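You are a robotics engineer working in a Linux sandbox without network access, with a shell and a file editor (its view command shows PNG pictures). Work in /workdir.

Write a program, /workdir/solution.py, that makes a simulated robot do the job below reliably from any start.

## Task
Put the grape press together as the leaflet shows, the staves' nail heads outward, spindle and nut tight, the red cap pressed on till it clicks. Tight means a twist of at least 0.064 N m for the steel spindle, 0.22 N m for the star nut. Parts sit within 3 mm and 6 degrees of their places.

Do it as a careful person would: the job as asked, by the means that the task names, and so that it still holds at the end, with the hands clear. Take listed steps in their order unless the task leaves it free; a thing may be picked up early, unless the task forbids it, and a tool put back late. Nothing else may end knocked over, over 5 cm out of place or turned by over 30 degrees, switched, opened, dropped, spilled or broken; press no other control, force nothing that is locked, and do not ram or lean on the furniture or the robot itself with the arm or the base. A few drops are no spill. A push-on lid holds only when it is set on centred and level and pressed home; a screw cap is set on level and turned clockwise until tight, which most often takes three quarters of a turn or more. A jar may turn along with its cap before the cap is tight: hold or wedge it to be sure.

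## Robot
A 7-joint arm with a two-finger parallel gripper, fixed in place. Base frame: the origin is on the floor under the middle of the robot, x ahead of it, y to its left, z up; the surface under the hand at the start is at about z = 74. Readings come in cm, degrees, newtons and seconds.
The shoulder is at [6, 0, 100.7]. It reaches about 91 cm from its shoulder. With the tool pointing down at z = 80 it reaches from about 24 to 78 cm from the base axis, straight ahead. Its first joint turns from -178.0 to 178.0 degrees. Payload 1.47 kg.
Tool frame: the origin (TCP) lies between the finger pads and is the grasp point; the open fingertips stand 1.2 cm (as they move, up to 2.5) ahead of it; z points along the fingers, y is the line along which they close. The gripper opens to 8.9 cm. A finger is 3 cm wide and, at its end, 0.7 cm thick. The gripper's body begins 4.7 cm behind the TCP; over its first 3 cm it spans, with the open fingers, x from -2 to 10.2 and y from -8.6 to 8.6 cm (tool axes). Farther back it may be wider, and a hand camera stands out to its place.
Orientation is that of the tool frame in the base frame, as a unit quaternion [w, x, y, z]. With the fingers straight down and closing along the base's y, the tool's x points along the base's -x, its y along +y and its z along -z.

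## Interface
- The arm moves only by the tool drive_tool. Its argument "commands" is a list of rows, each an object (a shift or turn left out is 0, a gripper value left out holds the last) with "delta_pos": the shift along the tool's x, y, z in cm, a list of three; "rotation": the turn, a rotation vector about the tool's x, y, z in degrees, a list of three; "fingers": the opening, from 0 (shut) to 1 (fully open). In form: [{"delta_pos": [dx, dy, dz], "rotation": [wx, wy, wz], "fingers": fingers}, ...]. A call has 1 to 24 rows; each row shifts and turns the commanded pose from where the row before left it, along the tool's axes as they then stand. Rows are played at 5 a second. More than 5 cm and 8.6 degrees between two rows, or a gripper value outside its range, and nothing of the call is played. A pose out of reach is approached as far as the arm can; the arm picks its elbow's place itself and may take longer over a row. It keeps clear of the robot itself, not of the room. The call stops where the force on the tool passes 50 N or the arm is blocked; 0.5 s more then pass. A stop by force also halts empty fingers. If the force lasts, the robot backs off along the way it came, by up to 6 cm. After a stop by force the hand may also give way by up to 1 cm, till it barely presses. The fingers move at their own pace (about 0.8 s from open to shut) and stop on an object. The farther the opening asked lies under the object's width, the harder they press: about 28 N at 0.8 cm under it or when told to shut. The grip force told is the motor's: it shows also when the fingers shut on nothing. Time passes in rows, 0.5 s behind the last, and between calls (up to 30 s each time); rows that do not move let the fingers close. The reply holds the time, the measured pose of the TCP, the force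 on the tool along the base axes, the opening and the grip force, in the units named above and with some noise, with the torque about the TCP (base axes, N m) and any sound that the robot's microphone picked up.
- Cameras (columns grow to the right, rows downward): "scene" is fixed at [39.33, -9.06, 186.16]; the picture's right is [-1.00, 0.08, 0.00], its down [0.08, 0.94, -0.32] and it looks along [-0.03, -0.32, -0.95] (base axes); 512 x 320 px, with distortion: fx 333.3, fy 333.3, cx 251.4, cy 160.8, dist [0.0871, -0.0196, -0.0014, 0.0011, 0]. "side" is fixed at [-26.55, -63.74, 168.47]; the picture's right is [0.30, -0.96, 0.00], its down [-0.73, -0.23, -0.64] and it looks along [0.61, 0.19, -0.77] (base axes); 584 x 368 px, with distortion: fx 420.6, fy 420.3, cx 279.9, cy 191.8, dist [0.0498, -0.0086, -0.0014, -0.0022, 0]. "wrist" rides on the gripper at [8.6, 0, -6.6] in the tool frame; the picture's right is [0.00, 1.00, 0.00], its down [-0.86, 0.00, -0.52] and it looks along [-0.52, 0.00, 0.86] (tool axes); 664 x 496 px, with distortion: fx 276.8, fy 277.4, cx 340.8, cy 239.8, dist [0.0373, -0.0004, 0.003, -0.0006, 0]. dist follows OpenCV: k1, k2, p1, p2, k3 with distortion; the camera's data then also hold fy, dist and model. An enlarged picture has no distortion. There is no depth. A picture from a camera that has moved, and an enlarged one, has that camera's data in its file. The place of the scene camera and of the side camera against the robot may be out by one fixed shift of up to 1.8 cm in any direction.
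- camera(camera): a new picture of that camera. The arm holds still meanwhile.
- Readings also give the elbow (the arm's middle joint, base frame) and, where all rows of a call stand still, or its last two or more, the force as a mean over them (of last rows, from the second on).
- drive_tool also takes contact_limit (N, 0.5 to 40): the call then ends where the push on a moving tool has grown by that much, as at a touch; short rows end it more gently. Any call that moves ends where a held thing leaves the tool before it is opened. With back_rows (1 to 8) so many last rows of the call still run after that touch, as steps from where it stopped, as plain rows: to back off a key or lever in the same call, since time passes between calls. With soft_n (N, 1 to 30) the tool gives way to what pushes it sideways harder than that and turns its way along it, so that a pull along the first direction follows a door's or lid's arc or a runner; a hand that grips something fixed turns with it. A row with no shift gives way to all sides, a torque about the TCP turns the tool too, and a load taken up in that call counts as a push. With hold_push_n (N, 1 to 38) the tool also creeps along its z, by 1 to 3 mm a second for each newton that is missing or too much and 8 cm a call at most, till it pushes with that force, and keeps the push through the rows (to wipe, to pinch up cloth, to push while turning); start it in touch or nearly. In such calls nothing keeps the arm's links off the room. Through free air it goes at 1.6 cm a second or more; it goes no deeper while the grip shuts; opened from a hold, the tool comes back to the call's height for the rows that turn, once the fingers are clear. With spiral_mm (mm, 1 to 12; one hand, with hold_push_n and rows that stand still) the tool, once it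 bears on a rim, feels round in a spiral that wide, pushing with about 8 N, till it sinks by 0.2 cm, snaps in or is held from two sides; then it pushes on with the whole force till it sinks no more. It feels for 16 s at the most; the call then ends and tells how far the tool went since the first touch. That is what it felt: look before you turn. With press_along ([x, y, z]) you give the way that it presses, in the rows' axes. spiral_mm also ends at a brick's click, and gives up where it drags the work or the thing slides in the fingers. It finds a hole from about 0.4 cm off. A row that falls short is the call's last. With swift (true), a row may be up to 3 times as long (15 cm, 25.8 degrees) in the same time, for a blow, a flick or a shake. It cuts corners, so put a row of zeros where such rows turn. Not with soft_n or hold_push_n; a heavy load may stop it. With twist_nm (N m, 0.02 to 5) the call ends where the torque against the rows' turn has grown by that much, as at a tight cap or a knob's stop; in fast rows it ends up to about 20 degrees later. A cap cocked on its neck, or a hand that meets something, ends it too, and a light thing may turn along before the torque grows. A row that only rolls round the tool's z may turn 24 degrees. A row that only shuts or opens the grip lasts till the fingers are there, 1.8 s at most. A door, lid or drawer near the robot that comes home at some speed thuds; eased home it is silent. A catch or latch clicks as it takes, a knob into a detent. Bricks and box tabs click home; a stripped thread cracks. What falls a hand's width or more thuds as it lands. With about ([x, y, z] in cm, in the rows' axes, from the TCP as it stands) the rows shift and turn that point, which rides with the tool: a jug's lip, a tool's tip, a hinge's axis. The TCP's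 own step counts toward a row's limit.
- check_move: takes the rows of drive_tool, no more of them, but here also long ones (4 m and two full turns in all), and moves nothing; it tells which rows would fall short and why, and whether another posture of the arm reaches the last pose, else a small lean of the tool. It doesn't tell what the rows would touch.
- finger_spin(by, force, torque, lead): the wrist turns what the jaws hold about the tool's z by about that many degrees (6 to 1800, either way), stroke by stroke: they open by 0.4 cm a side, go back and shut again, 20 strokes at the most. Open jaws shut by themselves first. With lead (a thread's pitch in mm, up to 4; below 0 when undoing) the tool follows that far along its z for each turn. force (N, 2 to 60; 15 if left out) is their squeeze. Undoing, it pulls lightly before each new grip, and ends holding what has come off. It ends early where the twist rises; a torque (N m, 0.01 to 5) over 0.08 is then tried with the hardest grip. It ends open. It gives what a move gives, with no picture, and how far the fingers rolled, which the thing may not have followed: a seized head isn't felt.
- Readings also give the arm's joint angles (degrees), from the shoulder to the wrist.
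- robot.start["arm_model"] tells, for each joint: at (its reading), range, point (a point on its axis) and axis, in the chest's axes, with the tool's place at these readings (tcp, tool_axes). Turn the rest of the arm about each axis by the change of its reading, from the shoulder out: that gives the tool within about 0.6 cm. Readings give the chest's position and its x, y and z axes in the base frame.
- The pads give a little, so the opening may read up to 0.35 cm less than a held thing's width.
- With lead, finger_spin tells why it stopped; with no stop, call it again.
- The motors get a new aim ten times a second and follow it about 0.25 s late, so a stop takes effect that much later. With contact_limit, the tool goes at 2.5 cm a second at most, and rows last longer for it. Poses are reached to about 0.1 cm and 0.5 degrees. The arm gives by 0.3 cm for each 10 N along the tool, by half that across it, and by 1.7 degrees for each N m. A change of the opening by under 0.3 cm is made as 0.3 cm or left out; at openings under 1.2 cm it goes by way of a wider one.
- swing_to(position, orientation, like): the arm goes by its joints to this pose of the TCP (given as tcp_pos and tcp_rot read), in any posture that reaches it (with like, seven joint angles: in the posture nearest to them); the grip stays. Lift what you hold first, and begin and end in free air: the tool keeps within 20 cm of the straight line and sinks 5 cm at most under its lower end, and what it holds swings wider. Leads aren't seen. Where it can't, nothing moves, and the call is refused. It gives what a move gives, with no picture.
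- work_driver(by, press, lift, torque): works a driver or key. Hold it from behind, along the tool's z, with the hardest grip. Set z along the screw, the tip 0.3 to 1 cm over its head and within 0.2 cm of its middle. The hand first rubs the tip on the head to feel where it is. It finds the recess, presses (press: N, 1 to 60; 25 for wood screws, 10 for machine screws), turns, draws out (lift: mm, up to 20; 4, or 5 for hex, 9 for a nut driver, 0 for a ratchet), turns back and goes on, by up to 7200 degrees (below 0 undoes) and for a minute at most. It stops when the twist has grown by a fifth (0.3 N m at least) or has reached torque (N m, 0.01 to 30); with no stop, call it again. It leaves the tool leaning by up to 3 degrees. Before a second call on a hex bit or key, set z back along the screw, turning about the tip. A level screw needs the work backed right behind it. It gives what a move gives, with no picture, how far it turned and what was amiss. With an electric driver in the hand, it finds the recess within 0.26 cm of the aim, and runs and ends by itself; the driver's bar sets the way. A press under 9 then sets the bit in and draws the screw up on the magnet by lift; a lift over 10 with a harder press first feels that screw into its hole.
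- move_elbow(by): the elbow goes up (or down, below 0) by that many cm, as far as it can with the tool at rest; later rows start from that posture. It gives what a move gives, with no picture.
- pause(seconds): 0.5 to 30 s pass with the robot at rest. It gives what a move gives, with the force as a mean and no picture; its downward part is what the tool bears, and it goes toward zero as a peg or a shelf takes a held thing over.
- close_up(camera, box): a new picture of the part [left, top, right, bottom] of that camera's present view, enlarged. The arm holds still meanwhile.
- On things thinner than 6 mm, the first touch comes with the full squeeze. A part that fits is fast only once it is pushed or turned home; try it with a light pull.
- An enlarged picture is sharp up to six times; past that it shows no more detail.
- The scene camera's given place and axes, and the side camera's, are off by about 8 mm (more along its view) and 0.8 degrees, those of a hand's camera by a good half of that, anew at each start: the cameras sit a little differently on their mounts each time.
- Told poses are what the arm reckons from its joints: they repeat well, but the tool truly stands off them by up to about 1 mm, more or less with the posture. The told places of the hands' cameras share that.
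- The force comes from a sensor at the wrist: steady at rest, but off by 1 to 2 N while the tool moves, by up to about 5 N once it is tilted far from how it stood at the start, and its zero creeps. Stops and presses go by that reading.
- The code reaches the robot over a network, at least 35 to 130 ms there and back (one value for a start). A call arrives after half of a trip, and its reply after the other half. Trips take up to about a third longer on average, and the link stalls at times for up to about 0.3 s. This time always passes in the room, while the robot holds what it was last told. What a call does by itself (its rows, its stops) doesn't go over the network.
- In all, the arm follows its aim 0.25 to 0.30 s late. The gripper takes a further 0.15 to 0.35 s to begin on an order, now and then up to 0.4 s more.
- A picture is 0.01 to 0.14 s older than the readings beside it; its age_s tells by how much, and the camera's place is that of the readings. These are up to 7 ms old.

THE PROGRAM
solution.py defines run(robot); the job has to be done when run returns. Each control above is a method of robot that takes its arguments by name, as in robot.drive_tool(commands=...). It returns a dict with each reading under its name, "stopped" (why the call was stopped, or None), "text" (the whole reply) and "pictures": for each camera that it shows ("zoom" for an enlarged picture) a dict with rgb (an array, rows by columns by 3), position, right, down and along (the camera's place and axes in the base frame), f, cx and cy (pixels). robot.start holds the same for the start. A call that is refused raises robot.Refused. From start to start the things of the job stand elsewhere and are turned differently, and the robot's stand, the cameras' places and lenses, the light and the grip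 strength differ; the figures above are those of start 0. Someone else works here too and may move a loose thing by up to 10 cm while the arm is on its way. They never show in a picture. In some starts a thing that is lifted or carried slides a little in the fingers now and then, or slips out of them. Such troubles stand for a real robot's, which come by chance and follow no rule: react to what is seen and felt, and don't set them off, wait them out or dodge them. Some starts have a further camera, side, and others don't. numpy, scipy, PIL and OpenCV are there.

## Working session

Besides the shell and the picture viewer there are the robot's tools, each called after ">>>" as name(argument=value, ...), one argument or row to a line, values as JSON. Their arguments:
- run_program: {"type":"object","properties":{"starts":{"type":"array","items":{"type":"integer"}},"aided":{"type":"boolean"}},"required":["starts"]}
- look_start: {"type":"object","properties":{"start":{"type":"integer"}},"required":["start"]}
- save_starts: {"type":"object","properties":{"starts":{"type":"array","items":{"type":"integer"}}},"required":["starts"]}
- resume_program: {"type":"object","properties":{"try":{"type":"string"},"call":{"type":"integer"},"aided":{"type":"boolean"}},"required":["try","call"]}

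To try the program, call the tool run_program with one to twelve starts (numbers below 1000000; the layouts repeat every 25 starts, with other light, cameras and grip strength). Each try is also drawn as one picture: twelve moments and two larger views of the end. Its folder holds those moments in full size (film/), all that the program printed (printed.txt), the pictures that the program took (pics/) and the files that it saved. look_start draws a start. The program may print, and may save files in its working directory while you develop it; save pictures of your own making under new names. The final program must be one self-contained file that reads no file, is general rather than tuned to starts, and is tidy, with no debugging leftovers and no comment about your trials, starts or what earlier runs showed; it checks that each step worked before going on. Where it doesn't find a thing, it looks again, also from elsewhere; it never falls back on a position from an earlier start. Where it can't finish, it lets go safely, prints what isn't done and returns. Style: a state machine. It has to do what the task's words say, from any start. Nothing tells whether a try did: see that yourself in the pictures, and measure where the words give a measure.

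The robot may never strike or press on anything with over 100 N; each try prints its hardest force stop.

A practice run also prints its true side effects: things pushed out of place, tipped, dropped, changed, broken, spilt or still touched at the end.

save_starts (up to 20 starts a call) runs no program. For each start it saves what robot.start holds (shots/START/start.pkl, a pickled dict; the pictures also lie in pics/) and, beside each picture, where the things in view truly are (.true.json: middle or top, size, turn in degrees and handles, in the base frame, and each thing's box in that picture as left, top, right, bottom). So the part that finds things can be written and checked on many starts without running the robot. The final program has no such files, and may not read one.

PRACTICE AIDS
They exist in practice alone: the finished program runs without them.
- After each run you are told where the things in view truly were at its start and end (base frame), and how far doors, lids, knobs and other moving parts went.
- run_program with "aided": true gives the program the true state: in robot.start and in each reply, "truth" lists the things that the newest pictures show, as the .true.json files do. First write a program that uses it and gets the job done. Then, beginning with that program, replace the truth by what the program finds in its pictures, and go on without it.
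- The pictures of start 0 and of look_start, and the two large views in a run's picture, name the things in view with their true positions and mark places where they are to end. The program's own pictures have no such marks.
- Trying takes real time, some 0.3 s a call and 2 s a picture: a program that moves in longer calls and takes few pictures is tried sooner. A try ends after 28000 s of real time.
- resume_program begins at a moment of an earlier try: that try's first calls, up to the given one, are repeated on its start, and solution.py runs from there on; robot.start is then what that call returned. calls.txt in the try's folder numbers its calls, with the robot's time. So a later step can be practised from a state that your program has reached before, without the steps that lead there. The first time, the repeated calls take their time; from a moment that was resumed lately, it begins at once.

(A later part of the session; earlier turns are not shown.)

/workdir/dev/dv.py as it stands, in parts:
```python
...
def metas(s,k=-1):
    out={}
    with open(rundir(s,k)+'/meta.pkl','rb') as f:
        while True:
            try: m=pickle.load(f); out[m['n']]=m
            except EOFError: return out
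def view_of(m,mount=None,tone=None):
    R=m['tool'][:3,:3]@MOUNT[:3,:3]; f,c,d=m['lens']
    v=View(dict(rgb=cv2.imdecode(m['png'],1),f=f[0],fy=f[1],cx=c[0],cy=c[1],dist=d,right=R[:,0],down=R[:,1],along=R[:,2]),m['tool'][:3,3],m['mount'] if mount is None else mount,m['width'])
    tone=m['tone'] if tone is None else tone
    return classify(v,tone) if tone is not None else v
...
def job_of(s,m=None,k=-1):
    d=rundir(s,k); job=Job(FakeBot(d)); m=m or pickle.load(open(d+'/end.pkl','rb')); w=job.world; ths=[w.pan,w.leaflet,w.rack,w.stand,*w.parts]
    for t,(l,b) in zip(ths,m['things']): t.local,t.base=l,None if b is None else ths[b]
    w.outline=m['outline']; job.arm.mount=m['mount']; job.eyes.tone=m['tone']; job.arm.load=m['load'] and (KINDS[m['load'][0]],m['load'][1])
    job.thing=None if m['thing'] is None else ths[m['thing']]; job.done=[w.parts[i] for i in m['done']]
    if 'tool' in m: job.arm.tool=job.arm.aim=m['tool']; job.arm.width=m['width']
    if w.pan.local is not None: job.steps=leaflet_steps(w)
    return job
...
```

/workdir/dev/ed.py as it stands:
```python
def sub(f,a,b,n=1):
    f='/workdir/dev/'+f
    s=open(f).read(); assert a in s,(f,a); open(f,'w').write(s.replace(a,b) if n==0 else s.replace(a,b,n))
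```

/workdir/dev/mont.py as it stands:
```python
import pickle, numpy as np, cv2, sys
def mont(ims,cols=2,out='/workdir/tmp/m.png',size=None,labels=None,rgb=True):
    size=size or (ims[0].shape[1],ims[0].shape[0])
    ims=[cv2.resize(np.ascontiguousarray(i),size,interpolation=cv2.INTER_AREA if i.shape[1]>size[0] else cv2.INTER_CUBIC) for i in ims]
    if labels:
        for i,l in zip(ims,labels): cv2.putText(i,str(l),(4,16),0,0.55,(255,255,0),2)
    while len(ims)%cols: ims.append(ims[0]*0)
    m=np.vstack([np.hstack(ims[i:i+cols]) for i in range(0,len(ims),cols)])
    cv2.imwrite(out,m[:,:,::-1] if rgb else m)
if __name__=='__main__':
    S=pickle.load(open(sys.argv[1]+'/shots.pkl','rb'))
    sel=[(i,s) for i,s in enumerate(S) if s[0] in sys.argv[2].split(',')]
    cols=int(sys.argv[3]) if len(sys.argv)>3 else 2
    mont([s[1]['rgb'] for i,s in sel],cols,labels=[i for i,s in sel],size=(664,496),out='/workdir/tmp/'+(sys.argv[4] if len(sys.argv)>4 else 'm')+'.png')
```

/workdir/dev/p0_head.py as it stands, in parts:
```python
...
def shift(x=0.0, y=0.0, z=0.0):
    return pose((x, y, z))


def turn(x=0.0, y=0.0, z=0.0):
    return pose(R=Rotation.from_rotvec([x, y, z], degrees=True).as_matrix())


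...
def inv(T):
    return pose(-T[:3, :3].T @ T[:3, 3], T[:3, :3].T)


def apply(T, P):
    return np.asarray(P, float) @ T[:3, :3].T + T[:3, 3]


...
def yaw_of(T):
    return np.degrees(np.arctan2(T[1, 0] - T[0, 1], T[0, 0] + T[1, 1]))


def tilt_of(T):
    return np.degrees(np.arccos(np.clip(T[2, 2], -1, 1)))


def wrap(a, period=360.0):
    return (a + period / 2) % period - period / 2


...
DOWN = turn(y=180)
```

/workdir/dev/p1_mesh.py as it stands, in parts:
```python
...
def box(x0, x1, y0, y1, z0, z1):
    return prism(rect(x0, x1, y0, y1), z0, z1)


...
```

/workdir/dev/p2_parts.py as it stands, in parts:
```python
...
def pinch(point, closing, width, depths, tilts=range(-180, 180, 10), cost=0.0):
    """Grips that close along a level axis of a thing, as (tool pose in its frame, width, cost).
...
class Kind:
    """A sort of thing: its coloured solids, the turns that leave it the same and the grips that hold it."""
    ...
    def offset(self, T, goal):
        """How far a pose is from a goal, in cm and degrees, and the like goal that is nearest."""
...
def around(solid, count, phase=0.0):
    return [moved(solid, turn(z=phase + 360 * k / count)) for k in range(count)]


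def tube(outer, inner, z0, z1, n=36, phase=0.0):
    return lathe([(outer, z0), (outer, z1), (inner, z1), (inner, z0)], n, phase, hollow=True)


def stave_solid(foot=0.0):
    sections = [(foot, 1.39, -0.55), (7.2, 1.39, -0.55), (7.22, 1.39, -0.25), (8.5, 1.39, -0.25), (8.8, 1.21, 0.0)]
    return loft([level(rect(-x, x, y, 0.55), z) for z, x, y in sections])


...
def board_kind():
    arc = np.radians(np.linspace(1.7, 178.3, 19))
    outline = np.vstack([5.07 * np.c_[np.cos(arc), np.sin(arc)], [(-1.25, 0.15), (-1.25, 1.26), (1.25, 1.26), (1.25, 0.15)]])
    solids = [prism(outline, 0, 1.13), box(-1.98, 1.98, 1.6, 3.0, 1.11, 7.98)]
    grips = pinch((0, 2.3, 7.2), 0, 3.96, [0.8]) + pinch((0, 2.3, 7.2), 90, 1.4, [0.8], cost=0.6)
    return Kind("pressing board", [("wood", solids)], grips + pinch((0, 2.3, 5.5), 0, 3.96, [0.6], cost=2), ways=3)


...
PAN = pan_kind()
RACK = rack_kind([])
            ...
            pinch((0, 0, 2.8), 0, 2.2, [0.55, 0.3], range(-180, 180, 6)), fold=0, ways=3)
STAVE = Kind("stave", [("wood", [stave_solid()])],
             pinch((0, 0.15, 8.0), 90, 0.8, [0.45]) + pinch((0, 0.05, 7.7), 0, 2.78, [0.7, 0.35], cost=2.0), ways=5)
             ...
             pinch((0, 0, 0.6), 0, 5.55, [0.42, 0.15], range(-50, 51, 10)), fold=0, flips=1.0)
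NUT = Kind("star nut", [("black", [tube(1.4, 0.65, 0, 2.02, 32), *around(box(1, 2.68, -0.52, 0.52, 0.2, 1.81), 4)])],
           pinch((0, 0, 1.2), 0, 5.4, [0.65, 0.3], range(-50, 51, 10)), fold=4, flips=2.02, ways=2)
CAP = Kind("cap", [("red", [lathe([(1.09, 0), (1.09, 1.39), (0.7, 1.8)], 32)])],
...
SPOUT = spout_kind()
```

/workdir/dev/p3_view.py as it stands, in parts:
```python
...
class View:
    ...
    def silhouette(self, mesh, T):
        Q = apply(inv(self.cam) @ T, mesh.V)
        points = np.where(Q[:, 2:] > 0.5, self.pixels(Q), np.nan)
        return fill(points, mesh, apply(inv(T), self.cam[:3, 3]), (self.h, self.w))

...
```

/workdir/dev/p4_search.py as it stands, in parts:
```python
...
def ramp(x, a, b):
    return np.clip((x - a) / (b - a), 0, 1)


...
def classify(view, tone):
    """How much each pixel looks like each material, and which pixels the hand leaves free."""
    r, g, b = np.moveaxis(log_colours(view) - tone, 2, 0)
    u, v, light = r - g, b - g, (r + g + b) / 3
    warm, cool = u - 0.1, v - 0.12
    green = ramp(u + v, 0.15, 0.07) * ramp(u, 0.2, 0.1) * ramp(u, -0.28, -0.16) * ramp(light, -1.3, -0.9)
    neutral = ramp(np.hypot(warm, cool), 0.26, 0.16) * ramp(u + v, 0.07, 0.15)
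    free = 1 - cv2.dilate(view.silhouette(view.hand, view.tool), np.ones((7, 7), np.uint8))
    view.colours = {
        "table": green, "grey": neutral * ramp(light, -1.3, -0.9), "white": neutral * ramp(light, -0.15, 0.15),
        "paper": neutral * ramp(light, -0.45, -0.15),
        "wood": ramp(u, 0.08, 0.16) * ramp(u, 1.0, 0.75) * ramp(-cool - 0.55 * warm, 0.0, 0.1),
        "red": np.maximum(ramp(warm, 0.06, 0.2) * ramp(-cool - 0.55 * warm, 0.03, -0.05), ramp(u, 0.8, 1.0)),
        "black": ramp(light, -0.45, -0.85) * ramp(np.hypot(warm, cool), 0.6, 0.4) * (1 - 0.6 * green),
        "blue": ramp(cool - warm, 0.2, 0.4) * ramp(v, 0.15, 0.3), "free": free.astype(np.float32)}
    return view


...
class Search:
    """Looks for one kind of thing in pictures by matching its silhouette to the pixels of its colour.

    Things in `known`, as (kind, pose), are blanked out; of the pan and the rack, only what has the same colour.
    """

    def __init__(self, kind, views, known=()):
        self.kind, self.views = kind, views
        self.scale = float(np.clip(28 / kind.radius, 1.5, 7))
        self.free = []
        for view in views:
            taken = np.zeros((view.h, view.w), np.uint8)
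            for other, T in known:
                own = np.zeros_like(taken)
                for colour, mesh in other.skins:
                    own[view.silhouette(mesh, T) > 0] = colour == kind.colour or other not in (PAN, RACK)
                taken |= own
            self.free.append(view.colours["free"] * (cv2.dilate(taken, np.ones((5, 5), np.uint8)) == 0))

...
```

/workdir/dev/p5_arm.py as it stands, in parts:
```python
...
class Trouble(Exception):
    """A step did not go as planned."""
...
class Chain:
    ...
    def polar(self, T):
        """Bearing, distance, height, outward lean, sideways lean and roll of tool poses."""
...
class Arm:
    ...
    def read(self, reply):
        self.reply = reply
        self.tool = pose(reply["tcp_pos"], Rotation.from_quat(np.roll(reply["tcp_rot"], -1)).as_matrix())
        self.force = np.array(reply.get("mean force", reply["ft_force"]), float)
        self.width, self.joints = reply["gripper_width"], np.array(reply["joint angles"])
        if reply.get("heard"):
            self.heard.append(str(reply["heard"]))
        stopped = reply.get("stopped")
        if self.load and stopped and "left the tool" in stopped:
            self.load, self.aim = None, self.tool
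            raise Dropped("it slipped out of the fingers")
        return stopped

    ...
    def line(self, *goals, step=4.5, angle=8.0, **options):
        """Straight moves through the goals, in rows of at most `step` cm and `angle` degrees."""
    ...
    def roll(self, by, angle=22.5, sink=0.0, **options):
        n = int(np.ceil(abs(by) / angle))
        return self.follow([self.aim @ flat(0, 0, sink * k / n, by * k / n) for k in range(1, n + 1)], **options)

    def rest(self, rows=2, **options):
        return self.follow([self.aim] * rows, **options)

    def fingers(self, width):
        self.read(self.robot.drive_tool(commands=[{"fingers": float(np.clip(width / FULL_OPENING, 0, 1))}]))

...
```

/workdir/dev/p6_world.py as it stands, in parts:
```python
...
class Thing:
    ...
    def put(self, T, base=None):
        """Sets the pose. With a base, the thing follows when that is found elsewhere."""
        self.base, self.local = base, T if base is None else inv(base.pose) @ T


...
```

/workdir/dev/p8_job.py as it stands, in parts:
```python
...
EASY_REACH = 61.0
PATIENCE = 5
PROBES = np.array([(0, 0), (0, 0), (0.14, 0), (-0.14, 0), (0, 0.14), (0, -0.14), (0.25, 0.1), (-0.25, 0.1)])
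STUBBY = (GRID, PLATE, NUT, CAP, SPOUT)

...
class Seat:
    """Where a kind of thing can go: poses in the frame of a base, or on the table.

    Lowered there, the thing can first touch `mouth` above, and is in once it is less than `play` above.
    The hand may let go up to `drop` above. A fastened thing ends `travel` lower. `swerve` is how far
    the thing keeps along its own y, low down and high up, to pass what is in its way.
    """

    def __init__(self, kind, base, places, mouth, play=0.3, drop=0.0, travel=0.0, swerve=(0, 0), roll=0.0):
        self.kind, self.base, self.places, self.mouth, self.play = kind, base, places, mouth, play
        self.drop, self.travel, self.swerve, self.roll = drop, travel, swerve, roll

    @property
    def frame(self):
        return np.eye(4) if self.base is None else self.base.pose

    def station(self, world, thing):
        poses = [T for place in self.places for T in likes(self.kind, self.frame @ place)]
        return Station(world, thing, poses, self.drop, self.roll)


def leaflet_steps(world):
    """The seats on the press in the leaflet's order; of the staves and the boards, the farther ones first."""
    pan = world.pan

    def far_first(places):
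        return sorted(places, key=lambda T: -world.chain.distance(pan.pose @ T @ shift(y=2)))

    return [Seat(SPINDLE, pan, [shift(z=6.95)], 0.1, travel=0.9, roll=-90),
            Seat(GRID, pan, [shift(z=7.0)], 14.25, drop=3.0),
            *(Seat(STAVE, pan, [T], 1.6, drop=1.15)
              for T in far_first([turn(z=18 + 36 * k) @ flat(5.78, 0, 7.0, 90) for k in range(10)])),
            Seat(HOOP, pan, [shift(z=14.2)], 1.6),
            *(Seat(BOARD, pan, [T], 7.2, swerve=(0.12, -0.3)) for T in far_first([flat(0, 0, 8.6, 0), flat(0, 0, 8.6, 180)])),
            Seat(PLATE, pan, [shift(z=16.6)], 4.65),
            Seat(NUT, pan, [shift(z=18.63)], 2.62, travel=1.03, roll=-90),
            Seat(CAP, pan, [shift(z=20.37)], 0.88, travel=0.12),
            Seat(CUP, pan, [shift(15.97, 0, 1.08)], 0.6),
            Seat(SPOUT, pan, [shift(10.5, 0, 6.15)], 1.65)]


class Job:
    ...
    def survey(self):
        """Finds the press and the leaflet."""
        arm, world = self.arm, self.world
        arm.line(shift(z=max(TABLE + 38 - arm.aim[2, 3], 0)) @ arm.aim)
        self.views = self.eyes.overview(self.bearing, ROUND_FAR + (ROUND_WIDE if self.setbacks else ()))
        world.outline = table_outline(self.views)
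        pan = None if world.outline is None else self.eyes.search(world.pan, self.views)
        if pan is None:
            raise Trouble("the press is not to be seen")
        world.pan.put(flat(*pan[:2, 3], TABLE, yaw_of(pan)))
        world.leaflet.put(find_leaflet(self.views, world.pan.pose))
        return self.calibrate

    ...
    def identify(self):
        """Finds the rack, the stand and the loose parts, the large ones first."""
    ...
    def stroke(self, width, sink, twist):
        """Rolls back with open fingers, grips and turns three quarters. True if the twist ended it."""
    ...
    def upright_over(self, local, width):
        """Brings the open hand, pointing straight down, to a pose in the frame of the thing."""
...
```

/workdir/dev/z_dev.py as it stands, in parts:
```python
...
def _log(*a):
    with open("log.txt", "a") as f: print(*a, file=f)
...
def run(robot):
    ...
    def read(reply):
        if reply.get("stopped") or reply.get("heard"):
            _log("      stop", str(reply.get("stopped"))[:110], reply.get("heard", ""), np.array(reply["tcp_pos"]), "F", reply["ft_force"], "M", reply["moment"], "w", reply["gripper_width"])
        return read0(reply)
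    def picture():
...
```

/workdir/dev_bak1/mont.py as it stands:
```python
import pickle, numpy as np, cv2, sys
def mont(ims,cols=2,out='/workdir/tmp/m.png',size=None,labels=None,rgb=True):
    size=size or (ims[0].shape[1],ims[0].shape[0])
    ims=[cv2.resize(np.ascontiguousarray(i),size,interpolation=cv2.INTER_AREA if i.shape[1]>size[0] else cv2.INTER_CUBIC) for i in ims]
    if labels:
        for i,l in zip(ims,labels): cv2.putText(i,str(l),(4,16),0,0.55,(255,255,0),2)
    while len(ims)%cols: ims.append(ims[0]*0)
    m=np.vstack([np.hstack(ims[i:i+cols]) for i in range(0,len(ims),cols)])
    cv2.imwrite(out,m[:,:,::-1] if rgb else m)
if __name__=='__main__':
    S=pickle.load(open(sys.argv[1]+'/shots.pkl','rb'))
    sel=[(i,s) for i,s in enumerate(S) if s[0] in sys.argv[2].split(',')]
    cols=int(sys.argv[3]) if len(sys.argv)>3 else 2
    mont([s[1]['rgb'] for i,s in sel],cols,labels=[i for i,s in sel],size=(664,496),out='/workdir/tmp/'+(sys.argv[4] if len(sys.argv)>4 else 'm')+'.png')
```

```bash
cd /workdir/dev && sed -n 330,570p p8_job.py
```

```text
            arm.load = None
            raise Dropped("it is no longer between the fingers")
        local = eyes.held(view)
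        if local is not None:
            arm.load = seat.kind, local
        if seat.base and not eyes.follow(seat.base, [view]):
            self.lost = seat.base
            raise Trouble(f"the {seat.base.kind.name} is not where it was")
        self.free_force = arm.force
        self.aside = (seat.frame @ self.place)[:2, :2] @ PROBES[self.tries] * (seat.base is not None)
        return self.lower

    def lower(self):
        """Lowers the load, slowly where it enters and where it comes to rest, and gives way to what guides it."""
        arm, seat = self.arm, self.seat
        leave = self.seated_tool()
        short = min(rise(leave, hand_boxes(self.plan.release), self.world.points(), 0.1), seat.drop)
        end = short if short > 0.05 else -0.25
        outward = (seat.frame @ self.place)[:2, 1]

        def at(height):
            return shift(*self.aside + outward * np.interp(height, (2.6, 5.5), seat.swerve), height) @ leave

        heights = [arm.aim[2, 3] - leave[2, 3]]
        while heights[-1] > end:
            careful = -0.7 < heights[-1] - seat.mouth < 0.9 or heights[-1] < end + 0.8
            heights.append(max(heights[-1] - (0.17 if careful else 0.5), end))
        arm.line(at(heights[0]), step=1.0)
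        stopped = arm.follow([at(height) for height in heights[1:]], contact_limit=TOUCH)
        reached = arm.tool[2, 3] - leave[2, 3]
        if not stopped or reached < short + seat.play:
            return self.start_thread if seat.kind is SPINDLE and seat.travel else self.release
        if reached < min(heights[0], seat.mouth) - 0.15:
            self.aside += (arm.tool - at(reached))[:2, 3] + GIVE * (arm.force - self.free_force)[:2]
            return self.lower
        return self.feel

    def feel(self):
        """The load bears on something: feels for the hole with a stubby thing, or looks again and tries a little aside."""
        arm, seat = self.arm, self.seat
        leave = self.seated_tool()
        self.tries += 1
        if self.tries == len(PROBES):
            raise Trouble(f"the {seat.kind.name} does not go in")
        if seat.kind in STUBBY and seat.base and self.tries % 2 and arm.tool[2, 3] - leave[2, 3] < seat.mouth + 0.5:
            arm.rest(3, hold_push_n=8, spiral_mm=4, press_along=(-arm.aim[2, :3]).tolist())
            if arm.tool[2, 3] - leave[2, 3] < seat.mouth - 0.3:
                self.aside = (arm.tool - leave)[:2, 3]
                return self.lower
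        arm.line(shift(z=1) @ arm.aim, step=0.5)
        return self.carry

    def release(self):
        arm, seat = self.arm, self.seat
        arm.load = None
        self.thing.put(seat.frame @ self.place, seat.base)
        arm.fingers(self.plan.release)
        if seat.travel:
            return {SPINDLE: self.screw_spindle, NUT: self.screw_nut, CAP: self.press_cap}[seat.kind]
        return self.check

    def check(self):
        """Backs off and sees whether the thing sits in its seat."""
        arm, world, eyes, thing, seat = self.arm, self.world, self.eyes, self.thing, self.seat
        thing.put(shift(z=-seat.travel) @ seat.frame @ self.place, seat.base)
        arm.line(shift(z=max(world.lift(arm.aim, arm.width, world.points()), 5)) @ arm.aim, step=1.5)
        if seat not in self.steps:
            return self.choose
        if not self.sits(thing, [eyes.look()]) and not self.sits(thing, eyes.inspect(thing.middle)):
            thing.doubtful = True
            raise Trouble(f"the {thing.kind.name} does not sit in its place")
        self.done.append(thing)
        self.setbacks = self.moves = 0
        return self.choose

    def sits(self, thing, views):
        """Whether the pictures show a thing where it is taken to be."""
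        if thing.base and not self.eyes.follow(thing.base, views):
            return False
        T, share = self.eyes.refit(thing, views, (0.08, 0.08, 0.4, 2, 2, 2), (0.5, 0.35) + FINE, frame=thing.pose)
        gap, angle, _ = thing.kind.offset(T, thing.pose)
        return share > 0.35 and gap < 0.3 and angle < 5

    # ---- fastening

    def start_thread(self):
        """Turns the spindle into the first of its thread, and tries it with a light pull."""
        arm = self.arm
        axis = shift(*apply(arm.tool @ arm.load[1], (0, 0, 0)))
        start = shift(z=-0.1) @ arm.aim
        sweep = 200 if tilt_of(arm.aim) > 172 and arm.joints[6] < -55 else 90
        arm.follow([axis @ turn(z=-a) @ inv(axis) @ start for a in np.arange(0, sweep + 1, 7.5)], twist_nm=0.3)
        bearing = arm.aim
        arm.line(shift(z=0.55) @ bearing, step=0.14)
        arm.rest(3)
        if (arm.force - self.free_force)[2] > -3:
            return self.feel
        arm.line(bearing)
        return self.release

    def stroke(self, width, sink, twist):
        """Rolls back with open fingers, grips and turns three quarters. True if the twist ended it."""
        arm = self.arm
        arm.fingers(width + 1.1)
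        arm.roll(-90 * np.floor((arm.chain.polar(arm.aim)[5] + 150) / 90))
        arm.raise_elbow()
        arm.fingers(width - 1.0)
        arm.rest(2)
        arm.line(shift(*GIVE * arm.force[:2]) @ arm.aim)
        by = 90 * np.floor((152 - arm.chain.polar(arm.aim)[5]) / 90)
        return arm.roll(by, sink=sink * by / 360, twist_nm=twist) is not None

    def upright_over(self, local, width):
        """Brings the open hand, pointing straight down, to a pose in the frame of the thing."""
        arm = self.arm
        goal = self.thing.pose @ local @ DOWN @ shift(z=-tip(width))
        rolls = [goal @ turn(z=a) for a in range(0, 360, 90)]
        goal = min(rolls, key=lambda T: abs(arm.chain.polar(T)[5] - arm.chain.polar(arm.aim)[5]))
        if tilt_of(arm.aim) < 178 or np.linalg.norm((goal - arm.aim)[:3, 3]) > 1.5:
            self.eyes.travel(shift(z=5) @ goal)
            if arm.line(goal, step=0.7, contact_limit=TOUCH):
                raise Trouble(f"the fingers met the {self.thing.kind.name}")

    def screw_spindle(self):
        arm = self.arm
        self.upright_over(shift(z=10.7), 1.2)
        for _ in range(9):
            if self.stroke(1.2, 0.15, 0.07):
                break
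        arm.fingers(2.4)
        arm.roll(-arm.chain.polar(arm.aim)[5])
        for _ in range(2):
            stopped = arm.read(arm.robot.finger_spin(by=720, force=20, torque=0.1, lead=1.5))
            arm.aim = arm.tool
            if stopped and "torque asked" in stopped:
                return self.check
        raise Trouble("the spindle does not come tight")

    def screw_nut(self):
        arm = self.arm
        self.upright_over(shift(z=0.55), 5.4)
        lowest = arm.aim[2, 3] - self.seat.travel - 0.1
        for _ in range(14):
            if self.stroke(5.4, 0.175 if arm.aim[2, 3] > lowest else 0, 0.13):
                arm.fingers(6.5)
                arm.roll(-90 * np.round(arm.chain.polar(arm.aim)[5] / 90))
                arm.fingers(4.4)
                if arm.roll(45, angle=2, twist_nm=0.38) and abs(arm.reply["moment"][2]) > 0.24:
                    arm.fingers(6.5)
                    return self.check
        raise Trouble("the star nut does not come tight")

    def press_cap(self):
        """Presses the cap with the shut fingertips, a little harder each time, until it clicks."""
        arm = self.arm
        self.eyes.travel(shift(z=3) @ arm.aim)
        arm.fingers(0)
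        top = shift(*apply(self.thing.pose, (0, 0, 1.8))) @ turn(z=yaw_of(arm.aim @ DOWN)) @ DOWN @ shift(z=-tip(0))
        arm.line(shift(z=0.8) @ top, step=1.0)
        arm.line(shift(z=-0.2) @ top, step=0.17, contact_limit=TOUCH)
        for _ in range(18):
            clicked = any("snap" in sound or "click" in sound for sound in arm.heard)
            if clicked or arm.force[2] > 46:
                break
            arm.line(shift(*GIVE * arm.force[:2], -0.12) @ arm.aim)
        arm.line(shift(z=2) @ arm.aim, step=0.5)
        arm.fingers(4)
        if not clicked:
            raise Trouble("the cap did not click")
        return self.check

    # ---- trouble, and the end

    def troubled(self, state, trouble):
        print(f"Trouble in '{state.__name__}': {trouble}")
        self.setbacks += 1
        if state in (self.let_go, self.park):
            return self.park if state == self.let_go else self.report
        if self.setbacks > PATIENCE + 2:
            return self.let_go
        return self.trace_drop if isinstance(trouble, Dropped) else self.recover

    def recover(self):
        """Gets clear, and has a thing in the hand put back where it came from."""
        arm = self.arm
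        arm.line(shift(z=3) @ arm.tool, step=1.0)
        if arm.load:
            self.seat, self.place, self.tries = self.origin, self.origin.places[0], 0
            self.plan.release = self.plan.opening
            return self.carry
        return self.let_go if self.setbacks > PATIENCE else self.restart

    def trace_drop(self):
        """A thing has left the hand: sees whether it fell into its seat or back into its old place."""
        arm, thing = self.arm, self.thing
        self.hint = arm.tool[:3, 3] * (1, 1, 0) + (0, 0, TABLE)
        arm.line(shift(z=3) @ arm.tool, step=1.0)
        arm.fingers(self.plan.opening)
        for seat, place in ((self.seat, self.place), (self.origin, self.origin.places[0])):
            thing.put(seat.frame @ place, seat.base)
            if np.linalg.norm((thing.middle - self.hint)[:2]) < 9 and self.sits(thing, self.eyes.inspect(thing.middle)):
                return self.release if seat is self.seat else self.choose
        thing.put(None)
        return self.choose

    def review(self):
        """A last look at the parts that show on the finished press."""
        views = self.eyes.inspect(apply(self.world.pan.pose, (5, 0, 12)), (-80, 0, 80), 18)
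        self.amiss = [thing for thing in self.done if thing.kind in (STAVE, HOOP, CAP, CUP, SPOUT) and not self.sits(thing, views)]
        return self.park

    def let_go(self):
        """Gives up. A thing in the hand is first lowered till it stands on what is under it."""
        arm = self.arm
        if arm.load:
            depth = apply(arm.tool @ arm.load[1], arm.load[0].dots)[:, 2].min() - TABLE + 0.3
            arm.line(shift(z=-depth) @ arm.aim, step=0.4, contact_limit=TOUCH)
            arm.load = None
            arm.fingers(arm.width + 1.2)
            arm.line(shift(z=8) @ arm.aim, step=1.0)
        return self.park

    def park(self):
        arm = self.arm
        self.eyes.travel(arm.chain.from_polar(self.bearing, 45, TABLE + 36))
        return self.report

    def report(self):
        missing = [seat.kind.name for seat in self.steps[len(self.done):]] if self.steps else ["all of it"]
        missing += [f"{thing.kind.name} (not seen in its place at the end)" for thing in self.amiss]
        print("Not done: " + ", ".join(missing) if missing else "The press is put together.")


def run(robot):
    Job(robot).run()
```

```bash
cd /workdir/dev && cp -r /workdir/dev /workdir/dev_bak2 && grep -h "TWIST\|torque grew" /workdir/runs/023_start7/log.txt | tail -12 | sed 's/  */ /g' | cut -c1-200; cat st.py; cat t13.py t18.py t19.py; ls; python st.py 023 | tail -30
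```

```text
 stop stopped in row 2: the torque grew by the amount asked; the commanded pose is now the measured one [60.72 -1.81 94.45] F [-0.5, -0.5, 0.7] M [-0.09, 0.08, -0.1] w 5.38
 stop stopped in row 14: the torque grew by the amount asked; the commanded pose is now the measured one [60.77 -1.68 94.45] F [0.6, 2.3, 0.3] M [-0.04, -0.01, -0.06] w 5.38
 stop stopped in row 2: the torque grew by the amount asked; the commanded pose is now the measured one [60.78 -1.69 94.45] F [0.4, -0.1, -0.4] M [0.01, 0.03, -0.29] w 5.38
 stop stopped in row 3: the torque grew by the amount asked; the commanded pose is now the measured one [60.75 -1.66 94.46] F [0.0, 0.9, -0.2] M [-0.03, 0.04, -0.14] w 5.38
import sys,re,glob,collections
import numpy as np
run=sys.argv[1]; feels=collections.defaultdict(list); chk=collections.defaultdict(list); app=collections.defaultdict(list); held=collections.defaultdict(list); n=collections.Counter()
for d in sorted(glob.glob(f'/workdir/runs/{run}_start*')):
    s=d.split('start')[1]; kind=st=None; first=False
    for l in open(d+'/log.txt'):
        m=re.match(r'(\d+)/\d+ \[(\d+)\] (\w+) ?(.*)',l)
        if m:
            st=m[3]; first=True
            if st=='approach': kind=m[4].split(' w')[0]; n[kind]+=1
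            if st=='feel': feels[kind].append(s+':'+m[4].split(']')[0].split()[-1])
            continue
        m=re.match(r'\s+fit (.*?) r(\S+) s(\S+) \[(.*?)\] \[(.*?)\]',l)
        if m and (m[1]==kind and first or st=='review' and '+' not in m[1]):
            v=[float(m[3])]+[float(x) for x in (m[4]+' '+m[5]).split()]; first=False
            if st=='review': chk['R '+m[1]].append(v)
            else: {'check':chk,'approach':app,'carry':held}.get(st,collections.defaultdict(list))[kind].append(v)
np.set_printoptions(precision=2,suppress=True,linewidth=200)
print('feel',{k:(n[k],' '.join(v)) for k,v in feels.items()})
for name,D in(('check',chk),('approach',app),('held',held)):
    for k,v in D.items():
        v=np.array(v); print(name,k,len(v),'share p0/10/50',np.percentile(v[:,0],[0,10,50]),'xyz mean',v[:,1:4].mean(0),'max',abs(v[:,1:4]).max(0),'rot',abs(v[:,4:]).max().round(1))
from dv import *
import time
def dry(job,verbose=False):
    job.world.parts[9].doubtful=False; w=job.world; c=w.chain; job.restart=job.choose; at=c.from_polar(job.bearing,40,112,31); out=[]
    while len(job.done)<len(job.steps):
        t=time.time()
        try:
            st=job.choose()
            while st.__name__ not in('approach','find','give_up'): st=st()
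            if st.__name__!='approach': out.append(st.__name__+' '+job.thing.kind.name); break
            p,th,seat=job.plan,job.thing,job.seat
            hover=w.hover(p.take,p.opening); w.route(hover,shift(z=max(w.lift(p.take,p.opening,w.points()),2))@p.take,p.opening)
            r=w.route(at,hover,p.opening)
            if th is w.pan: out.append(f'SLIDE {np.linalg.norm((p.leave-p.take)[:2,3]):.1f}'); th.put(p.target); job.moves=0; at=p.leave; continue
            th.put(None); load=(th.kind,inv(p.grip))
            r=w.route(shift(z=2)@p.take,shift(z=max(w.lift(p.leave,p.width,w.points(),load),seat.mouth+2))@p.leave,p.width,load)
            short=rise(p.leave,hand_boxes(p.release),w.points(),0.25)
            th.put(shift(z=-seat.travel)@p.target,seat.base); at=shift(z=6)@p.leave
            a,b=c.polar(p.take).round().astype(int),c.polar(p.leave).round().astype(int)
            if verbose: print(th.kind.name,p.width,p.opening,a,b,seat.base and seat.base.kind.name,round(short,2),len(r),round(time.time()-t,1))
            out.append(th.kind.name.split()[-1][:4]+('' if seat.base is w.pan else '>')+(f'({a[3]},{a[4]}|{b[3]},{b[4]})' if max(abs(np.r_[a[3:5],b[3:5]]))>3 else '')+(f'[{time.time()-t:.0f}s]' if time.time()-t>6 else ''))
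            if seat.base is w.pan: job.done.append(th); job.moves=0
        except Trouble as e: out.append(f'TROUBLE {e} {job.thing.kind.name} [{time.time()-t:.0f}s]'); break
    return out
if __name__=='__main__':
  for n in map(int,sys.argv[2:]):
    job=job_of(n); print(n,round(float(job.world.chain.distance(job.world.pan.pose)),1),' '.join(dry(job,sys.argv[1]=='v')),flush=True)
from dv import *
ims=[]
for s in (2,6,11):
    M=metas(s); job=job_of(s); sp=job.world.parts[9]; T=sp.pose
    print(s,T[:3,3],'tilt',tilt_of(T),'down in part',-T[2,:3],'polar',job.arm.chain.polar(shift(*sp.middle)@DOWN)[:3], 'xaxis bearing',np.degrees(np.arctan2(T[1,0],T[0,0])))
    ns=[n for n in M if M[n]['state']=='examine' and M[n]['thing']==13][-3:]
    for n in ns:
        v=view_of(M[n]); ims.append(crop(v,[(SPOUT.mesh,T)],sp.middle,400,2))
mont(ims,3,size=(300,300))
for r in SPOUT.rests: print(-r[2,:3],round(tilt_of(r)),apply(r,SPOUT.centre)[2])
from dv import *
M=metas(0); ns=[n for n in M if M[n]['state'] in('trace_drop','find','examine')]
print([(n,M[n]['state']) for n in ns])
job=job_of(0); ims=[]
for n in ns[:6]:
    v=view_of(M[n]); ims.append(crop(v,[],np.array([62.3,-24,79.]),520,2))
mont(ims,3,size=(360,360),labels=ns[:6])
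build.sh
dv.py
e1.py
e10.py
e2.py
e3.py
e4.py
e5.py
e6.py
e7.py
e8.py
e9.py
ed.py
lg.py
lib0.py
lib1.py
look.sh
m1.py
m2.py
m3.py
m4.py
m5.py
m6.py
m7.py
m8.py
m9.py
mont.py
p0_head.py
p1_mesh.py
p2_parts.py
p3_view.py
p4_search.py
p5_arm.py
p6_world.py
p7_eyes.py
p8_job.py
st.py
t1.py
t10.py
t11.py
t12.py
t13.py
t14.py
t15.py
t16.py
t17.py
t18.py
t19.py
t2.py
t20.py
t21.py
t22.py
t3.py
t4.py
t5.py
t6.py
t7.py
t8.py
t9.py
z_dev.py
check thrust plate 9 share p0/10/50 [0.83 0.85 0.89] xyz mean [ 0.01  0.01 -0.02] max [0.04 0.1  0.09] rot 1.2
check star nut 8 share p0/10/50 [0.42 0.43 0.46] xyz mean [ 0.   -0.    0.02] max [0.02 0.04 0.07] rot 0.6
check cap 8 share p0/10/50 [0.83 0.84 0.89] xyz mean [-0.01 -0.01  0.02] max [0.09 0.02 0.08] rot 1.1
check cup 8 share p0/10/50 [0.87 0.87 0.89] xyz mean [-0.01 -0.02  0.07] max [0.07 0.1  0.12] rot 1.1
check spout 5 share p0/10/50 [0.78 0.79 0.83] xyz mean [ 0.03 -0.03  0.17] max [0.05 0.06 0.2 ] rot 0.9
check R stave 50 share p0/10/50 [0.63 0.74 0.82] xyz mean [-0.    0.01  0.1 ] max [0.06 0.08 0.21] rot 0.9
check R hoop 5 share p0/10/50 [0.76 0.78 0.85] xyz mean [-0.02 -0.    0.  ] max [0.16 0.09 0.04] rot 1.2
check R cap 5 share p0/10/50 [0.76 0.78 0.82] xyz mean [-0.02  0.01  0.  ] max [0.07 0.02 0.05] rot 1.0
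check R cup 5 share p0/10/50 [0.83 0.85 0.89] xyz mean [ 0.02 -0.02  0.16] max [0.06 0.05 0.23] rot 0.6
check R spout 5 share p0/10/50 [0.68 0.72 0.85] xyz mean [-0.02 -0.    0.07] max [0.03 0.06 0.13] rot 0.9
approach spindle 14 share p0/10/50 [0.54 0.57 0.87] xyz mean [0.03 0.03 0.  ] max [0.23 0.22 0.  ] rot 0.4
approach drain grid 13 share p0/10/50 [0.19 0.92 0.95] xyz mean [ 0.04 -0.05 -0.  ] max [0.2  0.23 0.01] rot 0.3
approach stave 104 share p0/10/50 [0.49 0.79 0.89] xyz mean [0.   0.01 0.  ] max [0.06 0.07 0.  ] rot 0.6
approach hoop 12 share p0/10/50 [0.8  0.83 0.88] xyz mean [ 0.   -0.06 -0.01] max [0.23 0.18 0.03] rot 0.5
approach thrust plate 11 share p0/10/50 [0.73 0.75 0.8 ] xyz mean [-0.01 -0.03  0.  ] max [0.22 0.11 0.01] rot 0.2
approach star nut 15 share p0/10/50 [0.46 0.49 0.71] xyz mean [-0.01 -0.04  0.  ] max [0.17 0.36 0.  ] rot 1.9
approach pressing board 22 share p0/10/50 [0.76 0.79 0.85] xyz mean [ 0.03 -0.07 -0.  ] max [0.24 0.2  0.01] rot 0.6
approach cap 9 share p0/10/50 [0.85 0.86 0.87] xyz mean [-0.01 -0.06  0.  ] max [0.21 0.12 0.  ] rot 0.1
approach cup 8 share p0/10/50 [0.82 0.82 0.84] xyz mean [-0.03 -0.09 -0.01] max [0.19 0.24 0.01] rot 0.2
approach spout 8 share p0/10/50 [0.76 0.77 0.82] xyz mean [-0.01  0.04  0.  ] max [0.24 0.09 0.  ] rot 0.8
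held spindle 20 share p0/10/50 [0.57 0.64 0.7 ] xyz mean [0.   0.01 0.  ] max [0.1  0.06 0.02] rot 0.8
held drain grid 10 share p0/10/50 [0.81 0.83 0.9 ] xyz mean [-0.03  0.04  0.04] max [0.06 0.07 0.14] rot 0.6
held stave 104 share p0/10/50 [0.4  0.55 0.86] xyz mean [-0.02  0.02  0.01] max [0.11 0.08 0.03] rot 1.3
held hoop 12 share p0/10/50 [0.77 0.8  0.85] xyz mean [-0.03  0.04  0.04] max [0.06 0.1  0.13] rot 0.6
held thrust plate 11 share p0/10/50 [0.78 0.81 0.87] xyz mean [-0.03  0.03  0.05] max [0.05 0.06 0.06] rot 0.7
held star nut 10 share p0/10/50 [0.35 0.42 0.68] xyz mean [-0.03  0.02  0.03] max [0.1  0.04 0.06] rot 0.5
held pressing board 24 share p0/10/50 [0.45 0.72 0.77] xyz mean [-0.03  0.02  0.03] max [0.13 0.06 0.07] rot 0.8
held cap 9 share p0/10/50 [0.32 0.42 0.88] xyz mean [-0.01  0.02  0.01] max [0.08 0.03 0.06] rot 0.9
held cup 8 share p0/10/50 [0.74 0.75 0.81] xyz mean [-0.11  0.02  0.09] max [0.19 0.06 0.12] rot 1.1
held spout 11 share p0/10/50 [0.42 0.43 0.68] xyz mean [0.03 0.02 0.03] max [0.18 0.08 0.14] rot 2.5
```

```bash
cd /workdir/dev && for s in 1 3 5 8 9 7; do echo "== $s"; awk '/screw_nut/{f=1} /check|recover/{f=0} f' /workdir/runs/023_start$s/log.txt | grep -v pic | sed 's/  */ /g; s/stop stopped in//; s/: the torque grew.*one//' | cut -c1-120 | head -12; done; grep -A14 "screw_spindle" /workdir/runs/023_start10/log.txt | sed 's/  */ /g' | cut -c1-220 | head -12; ls /workdir/runs/023_start1; tail -30 /workdir/runs/023_start1/calls.txt | head -5
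```

```text
== 1
894/1052 [16] screw_nut 
  row 2 [48.67 44.68 94.5 ] F [-0.6, -0.9, 0.5] M [0.13, -0.14, -0.07] w 5.45
  row 13 [48.66 44.71 94.49] F [-0.3, -0.4, 0.3] M [0.07, -0.07, -0.28] w 5.45
== 3
788/948 [16] screw_nut 
  row 3 [46.69 45.78 94.53] F [0.3, 0.2, 1.2] M [0.03, -0.15, -0.09] w 5.38
  row 10 [46.68 45.84 94.53] F [-0.3, 1.5, 0.1] M [0.03, -0.02, -0.16] w 5.38
  row 2 [46.64 45.83 94.54] F [-0.2, 0.4, 0.3] M [-0.04, 0.0, -0.26] w 5.38
  row 3 [46.7 45.79 94.54] F [0.3, 0.0, 0.3] M [-0.1, -0.08, -0.25] w 5.38
== 5
780/986 [16] screw_nut 
  row 3 [40.71 50.89 94.46] F [0.2, -0.4, -0.1] M [0.01, 0.08, -0.13] w 5.4
  row 9 [40.72 50.85 94.52] F [-0.5, -0.4, -0.7] M [0.08, -0.08, -0.27] w 5.4
== 8
724/916 [16] screw_nut 
  row 3 [68.78 6.31 94.42] F [0.8, 0.1, -0.1] M [-0.03, 0.13, -0.22] w 5.42
  row 9 [68.76 6.15 94.45] F [0.8, -1.1, -0.1] M [0.01, 0.11, -0.31] w 5.39
== 9
884/1122 [16] screw_nut 
  row 3 [35.86 51.3 94.49] F [-0.1, 0.4, 0.0] M [0.0, -0.08, -0.21] w 5.44
  row 11 [35.96 51.19 94.51] F [0.2, -0.2, 0.3] M [-0.06, -0.14, -0.23] w 5.4
  row 2 [35.99 51.2 94.56] F [-0.3, -0.8, 0.7] M [-0.09, -0.1, -0.34] w 5.4
  row 3 [35.96 51.17 94.58] F [-0.9, 0.2, -0.3] M [-0.05, -0.03, -0.33] w 5.4
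== 7
758/940 [16] screw_nut 
  row 2 [60.72 -1.81 94.45] F [-0.5, -0.5, 0.7] M [-0.09, 0.08, -0.1] w 5.38
  row 14 [60.77 -1.68 94.45] F [0.6, 2.3, 0.3] M [-0.04, -0.01, -0.06] w 5.38
  row 2 [60.78 -1.69 94.45] F [0.4, -0.1, -0.4] M [0.01, 0.03, -0.29] w 5.38
  row 3 [60.75 -1.66 94.46] F [0.0, 0.9, -0.2] M [-0.03, 0.04, -0.14] w 5.38
 TROUBLE the star nut does not come tight
178/301 [0] screw_spindle 
 stop stopped in row 5: the torque grew by the amount asked; the commanded pose is now the measured one [38.42 52.74 93.97] F [-0.3, -0.2, -0.9] M [-0.03, -0.05, 0.0] w 1.12
 TROUBLE the spindle does not come tight
287/400 [0] recover 
288/401 [0] choose 
288/401 [0] prepare 
288/401 [0] approach spindle w1.2 o2.8 take [58. 62. 94. -0. 0. 9.] leave [ 58. 62. 94. 0. -0. -91.] -> pan
 pic 17 err [0. 0. 0.] q [47 31 18 69 -9 81 14]
 fit pan+ r0.25 s0.78 [ 0.02 -0.03 -0.01] [-0. -0. -0.1]
 fit spindle r0.25 s0.62 [ 0.03 0.05 -0. ] [-0. -0.1 -0. ]
 colour 0.35
292/405 [0] grasp 
calls.txt
end.pkl
film
film.png
log.txt
meta.pkl
pics
printed.txt
solution.py
start.pkl
675 1141.6 s camera
676 1142.9 s drive_tool
677 1144.6 s drive_tool
678 1145.9 s drive_tool
679 1147.5 s drive_tool
```

```bash
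cd /workdir/dev && cat > e11.py <<'EOF'
from ed import sub
# ---- parts
sub('p2_parts.py','''NUT = Kind("star nut", [("black", [tube(1.4, 0.65, 0, 2.02, 32), *around(box(1, 2.68, -0.52, 0.52, 0.2, 1.81), 4)])],
           pinch((0, 0, 1.2), 0, 5.4, [0.65, 0.3], range(-50, 51, 10)), fold=4, flips=2.02, ways=2)''',
'''NUT = Kind("star nut", [("black", [tube(1.39, 0.64, 0, 2.0, 32), *around(box(1, 2.63, -0.49, 0.49, 0.65, 1.87), 4)])],
           pinch((0, 0, 1.25), 0, 5.4, [0.7, 0.35]), fold=4, ways=3)''')
sub('p2_parts.py','Kind("pressing board", [("wood", solids)]','Kind("pressing board", [("oak", solids)]')
sub('p2_parts.py','Kind("stave", [("wood", [stave_solid()])]','Kind("stave", [("oak", [stave_solid()])]')
# ---- colours
sub('p4_search.py','''    free = 1 - cv2.dilate(view.silhouette''','''    wood = ramp(u, 0.08, 0.16) * ramp(u, 1.0, 0.75) * ramp(-cool - 0.55 * warm, 0.0, 0.1)
    dark = ramp(light, -0.45, -0.85) * ramp(np.hypot(warm, cool), 0.6, 0.4) * (1 - 0.6 * green)
    free = 1 - cv2.dilate(view.silhouette''')
sub('p4_search.py','''        "paper": neutral * ramp(light, -0.45, -0.15),
        "wood": ramp(u, 0.08, 0.16) * ramp(u, 1.0, 0.75) * ramp(-cool - 0.55 * warm, 0.0, 0.1),
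''','''        "paper": neutral * ramp(light, -0.45, -0.15), "wood": wood, "oak": wood * ramp(r - b, 0.55, 0.85),
''')
sub('p4_search.py','''"black": ramp(light, -0.45, -0.85) * ramp(np.hypot(warm, cool), 0.6, 0.4) * (1 - 0.6 * green),''','''"black": np.maximum(dark, neutral * ramp(light, -0.15, -0.45)),''')
sub('p4_search.py','''    Things in `known`, as (kind, pose), are blanked out; of the pan and the rack, only what has the same colour.''','''    Things in `known`, as (kind, pose), are blanked out; of the pan and the rack, only what shows that colour.''')
sub('p4_search.py','''                own = np.zeros_like(taken)
                for colour, mesh in other.skins:
                    own[view.silhouette(mesh, T) > 0] = colour == kind.colour or other not in (PAN, RACK)
                taken |= own
''','''                nearer = np.zeros_like(taken)
                for _, mesh in other.skins[::-1]:
                    skin = view.silhouette(mesh, T) > nearer
                    nearer |= skin
                    if other not in (PAN, RACK) or view.colours[kind.colour][skin].sum() > 0.4 * skin.sum():
                        taken |= skin
''')
# ---- seats
sub('p8_job.py','''`swerve` is how far
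    the thing keeps along its own y, low down and high up, to pass what is in its way.''','''`swerve` is how far
    the thing keeps along its own x and y, low down and high up, to pass what is in its way.''')
sub('p8_job.py','swerve=(0, 0), roll=0.0):','swerve=((0, 0), (0, 0)), roll=0.0):')
sub('p8_job.py','swerve=(0.12, -0.3))','swerve=((0, 0.12), (0, -0.3)))')
sub('p8_job.py','Seat(SPOUT, pan, [shift(10.5, 0, 6.15)], 1.65)]','Seat(SPOUT, pan, [shift(10.5, 0, 6.25)], 1.55, swerve=((0, 0), (0.6, 0)))]')
sub('p8_job.py','''        outward = (seat.frame @ self.place)[:2, 1]

        def at(height):
            return shift(*self.aside + outward * np.interp(height, (2.6, 5.5), seat.swerve), height) @ leave
''','''        low, high = np.array(seat.swerve) @ (seat.frame @ self.place)[:2, :2].T

        def at(height):
            return shift(*self.aside + low + (high - low) * ramp(height, 2.6, 5.5), height) @ leave
''')
sub('p8_job.py','''        gap, angle, _ = thing.kind.offset(T, thing.pose)
        return share > 0.35 and gap < 0.3 and angle < 5
''','''        x, y, z = apply(T, thing.kind.centre) - thing.middle
        return share > 0.35 and np.hypot(x, y) < 0.3 and -0.5 < z < 0.33 and thing.kind.offset(T, thing.pose)[1] < 5
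''')
# ---- fastening
sub('p8_job.py','''        arm.line(shift(z=0.55) @ bearing, step=0.14)
        arm.rest(3)
        if (arm.force - self.free_force)[2] > -3:
            return self.feel
''','''        arm.line(shift(z=0.2) @ bearing)
        if not arm.line(shift(z=1.1) @ bearing, step=0.12, contact_limit=5):
            return self.feel
''')
sub('p8_job.py','''        by = 90 * np.floor((152 - arm.chain.polar(arm.aim)[5]) / 90)
''','''        by = 150 - arm.chain.polar(arm.aim)[5]
''')
sub('p8_job.py','''        self.upright_over(shift(z=10.7), 1.2)
        for _ in range(9):
            if self.stroke(1.2, 0.15, 0.07):
                break
        arm.fingers(2.4)
        arm.roll(-arm.chain.polar(arm.aim)[5])
        for _ in range(2):
''','''        self.upright_over(shift(z=10.7), 1.2)
        start = arm.aim[2, 3]
        for _ in range(12):
            twisted = self.stroke(1.2, 0.15, 0.07)
            if start - arm.aim[2, 3] > (0.6 if twisted else 1.0):
                break
        arm.fingers(2.4)
        arm.roll(-arm.chain.polar(arm.aim)[5])
        for _ in range(4):
''')
sub('p8_job.py','''        for _ in range(14):
            if self.stroke(5.4, 0.175 if arm.aim[2, 3] > lowest else 0, 0.13):
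                arm.fingers(6.5)
                arm.roll(-90 * np.round(arm.chain.polar(arm.aim)[5] / 90))
                arm.fingers(4.4)
                if arm.roll(45, angle=2, twist_nm=0.38) and abs(arm.reply["moment"][2]) > 0.24:
                    arm.fingers(6.5)
                    return self.check
        raise Trouble("the star nut does not come tight")
''','''        for _ in range(20):
            if self.stroke(5.4, 0.175 if arm.aim[2, 3] > lowest else 0, 0.13) and self.tighten():
                self.place = self.place @ turn(z=wrap(yaw_of(inv(self.thing.pose) @ arm.tool @ DOWN), 90))
                arm.fingers(6.5)
                return self.check
        raise Trouble("the star nut does not come tight")

    def tighten(self):
        """Turns the nut in small steps and reads the twist at rest. True once that is well over what is asked."""
        arm = self.arm
        arm.fingers(6.5)
        arm.roll(-90 * np.round(arm.chain.polar(arm.aim)[5] / 90))
        arm.rest(2)
        free = arm.twist
        arm.fingers(4.4)
        for step in range(40):
            arm.roll(2)
            twist = abs(arm.twist - free)
            if step >= 2 and twist > NUT_TWIST:
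                return True
            if step >= 20 and twist < 0.06:
                break
        return False
''')
sub('p8_job.py','PATIENCE = 5\n','PATIENCE = 5\nNUT_TWIST = 0.32\n')
sub('p5_arm.py','''        self.width, self.joints = reply["gripper_width"], np.array(reply["joint angles"])''','''        self.twist, self.width, self.joints = reply["moment"][2], reply["gripper_width"], np.array(reply["joint angles"])''')
sub('z_dev.py','''        return read0(reply)''','''        elif cur[0] == "screw_nut" and abs(reply["moment"][2]) > 0.06: _log("      M", reply["moment"][2], reply["joint angles"][6], reply["gripper_width"])
        return read0(reply)''')
EOF
python e11.py && ./build.sh && cat t12.py t14.py t15.py | head -80
```

```text
1906 ../solution.py
from dv import *
ims=[]
for n in map(int,sys.argv[1:]):
    job=job_of(n); w=job.world; M=metas(n); V=[view_of(M[i],job.arm.mount,job.eyes.tone) for i in (1,2,3,7,8)]
    print(n,[t.kind.name for t in w.parts if t.local is None],round(tilt_of(w.parts[9].pose)) if w.parts[9].local is not None else None)
    for th in w.parts[5:10]:
        if th.local is None: ims.append(np.zeros((40,40,3),np.uint8)); continue
        v=Search(th.kind,V).best_views(th.middle)[-1][0]; ims.append(crop(v,[(th.kind.mesh,th.pose)],th.middle))
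mont(ims,10,size=(150,150))
from dv import *
ims=[]
print([ (round(tilt_of(r)),apply(r,SPOUT.centre)[2].round(2)) for r in SPOUT.rests])
for n in map(int,sys.argv[1:]):
    job=job_of(n); w=job.world; M=metas(n); V=[view_of(M[i],job.arm.mount,job.eyes.tone) for i in (1,2,3,7,8)]
    th=w.parts[9]; S=Search(SPOUT,V,[(t.kind,t.pose) for t in w.known(th)])
    seeds=[p for p in S.seeds(75) if w.on_table(p)>.5]
    print(n,len(seeds),[(apply(inv(w.pan.pose),p)[:2].round().tolist(),round(S.around((p[0],p[1],w.level(p)),SPOUT.rests[:1],3.5)[0][0],2)) for p in seeds[:9]])
    for i in (2,3):
        ims+=[V[i].rgb[:420],np.uint8(np.dstack([V[i].colours['grey']*S.free[i],V[i].colours['grey'],V[i].colours['grey']])*255)[:420]]
mont(ims,4,size=(420,266))
from dv import *
ims=[]
for n in map(int,sys.argv[1:]):
    job=job_of(n); w=job.world; M=metas(n); V=[view_of(M[i],job.arm.mount,job.eyes.tone) for i in (1,2,3,7,8)]
    old=[t.pose for t in w.known()]; ths=w.known()
    for t in ths[2:]: t.put(None)
    job.views=V+[0,0,0]; job.eyes.overview=lambda *a: []; job.identify()
    print(n,[(t.kind.name,None if t.local is None else np.round(t.kind.offset(t.pose,o)[:2],1)) for t,o in zip(ths,old) if t.local is None or t.kind.offset(t.pose,o)[0]>.15],round(tilt_of(w.parts[9].pose)),apply(inv(w.pan.pose),w.parts[9].middle).round())
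    m=pickle.load(open(rundir(n)+'/end.pkl','rb')); m['things'][13]=(w.parts[9].local,None); pickle.dump(m,open(rundir(n)+'/end.pkl','wb'))
```

```bash
cd /workdir/dev && cat > t23.py <<'EOF'
from dv import *
import time
for r in sys.argv[1:]:
    M=metas(r); n=min(k for k in M if M[k]['state'] not in('survey','calibrate','identify')); m=M[n]
    job=job_of(r,m); w=job.world; ids=[k for k in M if k<n and M[k]['state']!='calibrate'][-5:]
    V=[view_of(M[i],job.arm.mount,job.eyes.tone) for i in ids]
    ths=[w.pan,w.leaflet,w.rack,w.stand,*w.parts]; old=[t.pose if t.local is not None else None for t in ths]
    for t in ths[2:]: t.put(None)
    job.views=V+[0,0,0]; job.eyes.overview=lambda *a: []; t0=time.time(); job.identify()
    print(r,[(t.kind.name,None if t.local is None else 'new' if o is None else np.round(t.kind.offset(t.pose,o)[:2],1)) for t,o in zip(ths,old) if t.local is None or o is None or t.kind.offset(t.pose,o)[0]>.2],round(tilt_of(w.parts[9].pose)),round(time.time()-t0),flush=True)
EOF
(python t23.py 023_start{0,1,2,3,5,6} > /tmp/a.txt &  python t23.py 022_start4 023_start{7,8,9,10,11} > /tmp/b.txt; wait; cat /tmp/a.txt /tmp/b.txt)
```

```text
023_start0 [] 23 16
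023_start1 [] 23 17
023_start2 [] 23 15
023_start3 [('pressing board', array([ 21.1, 124.2])), ('pressing board', array([ 21.1, 124.2])), ('hoop', 'new')] 23 16
023_start5 [] 23 17
023_start6 [] 67 16
022_start4 [('star nut', array([0.9, 0. ]))] 23 17
023_start7 [] 23 16
023_start8 [('pressing board', array([18.3, 77.6])), ('pressing board', array([18.3, 77.4]))] 23 17
023_start9 [] 23 18
023_start10 [('pressing board', array([17. , 35.3])), ('pressing board', array([17. , 35.7]))] 23 17
023_start11 [] 180 15
```

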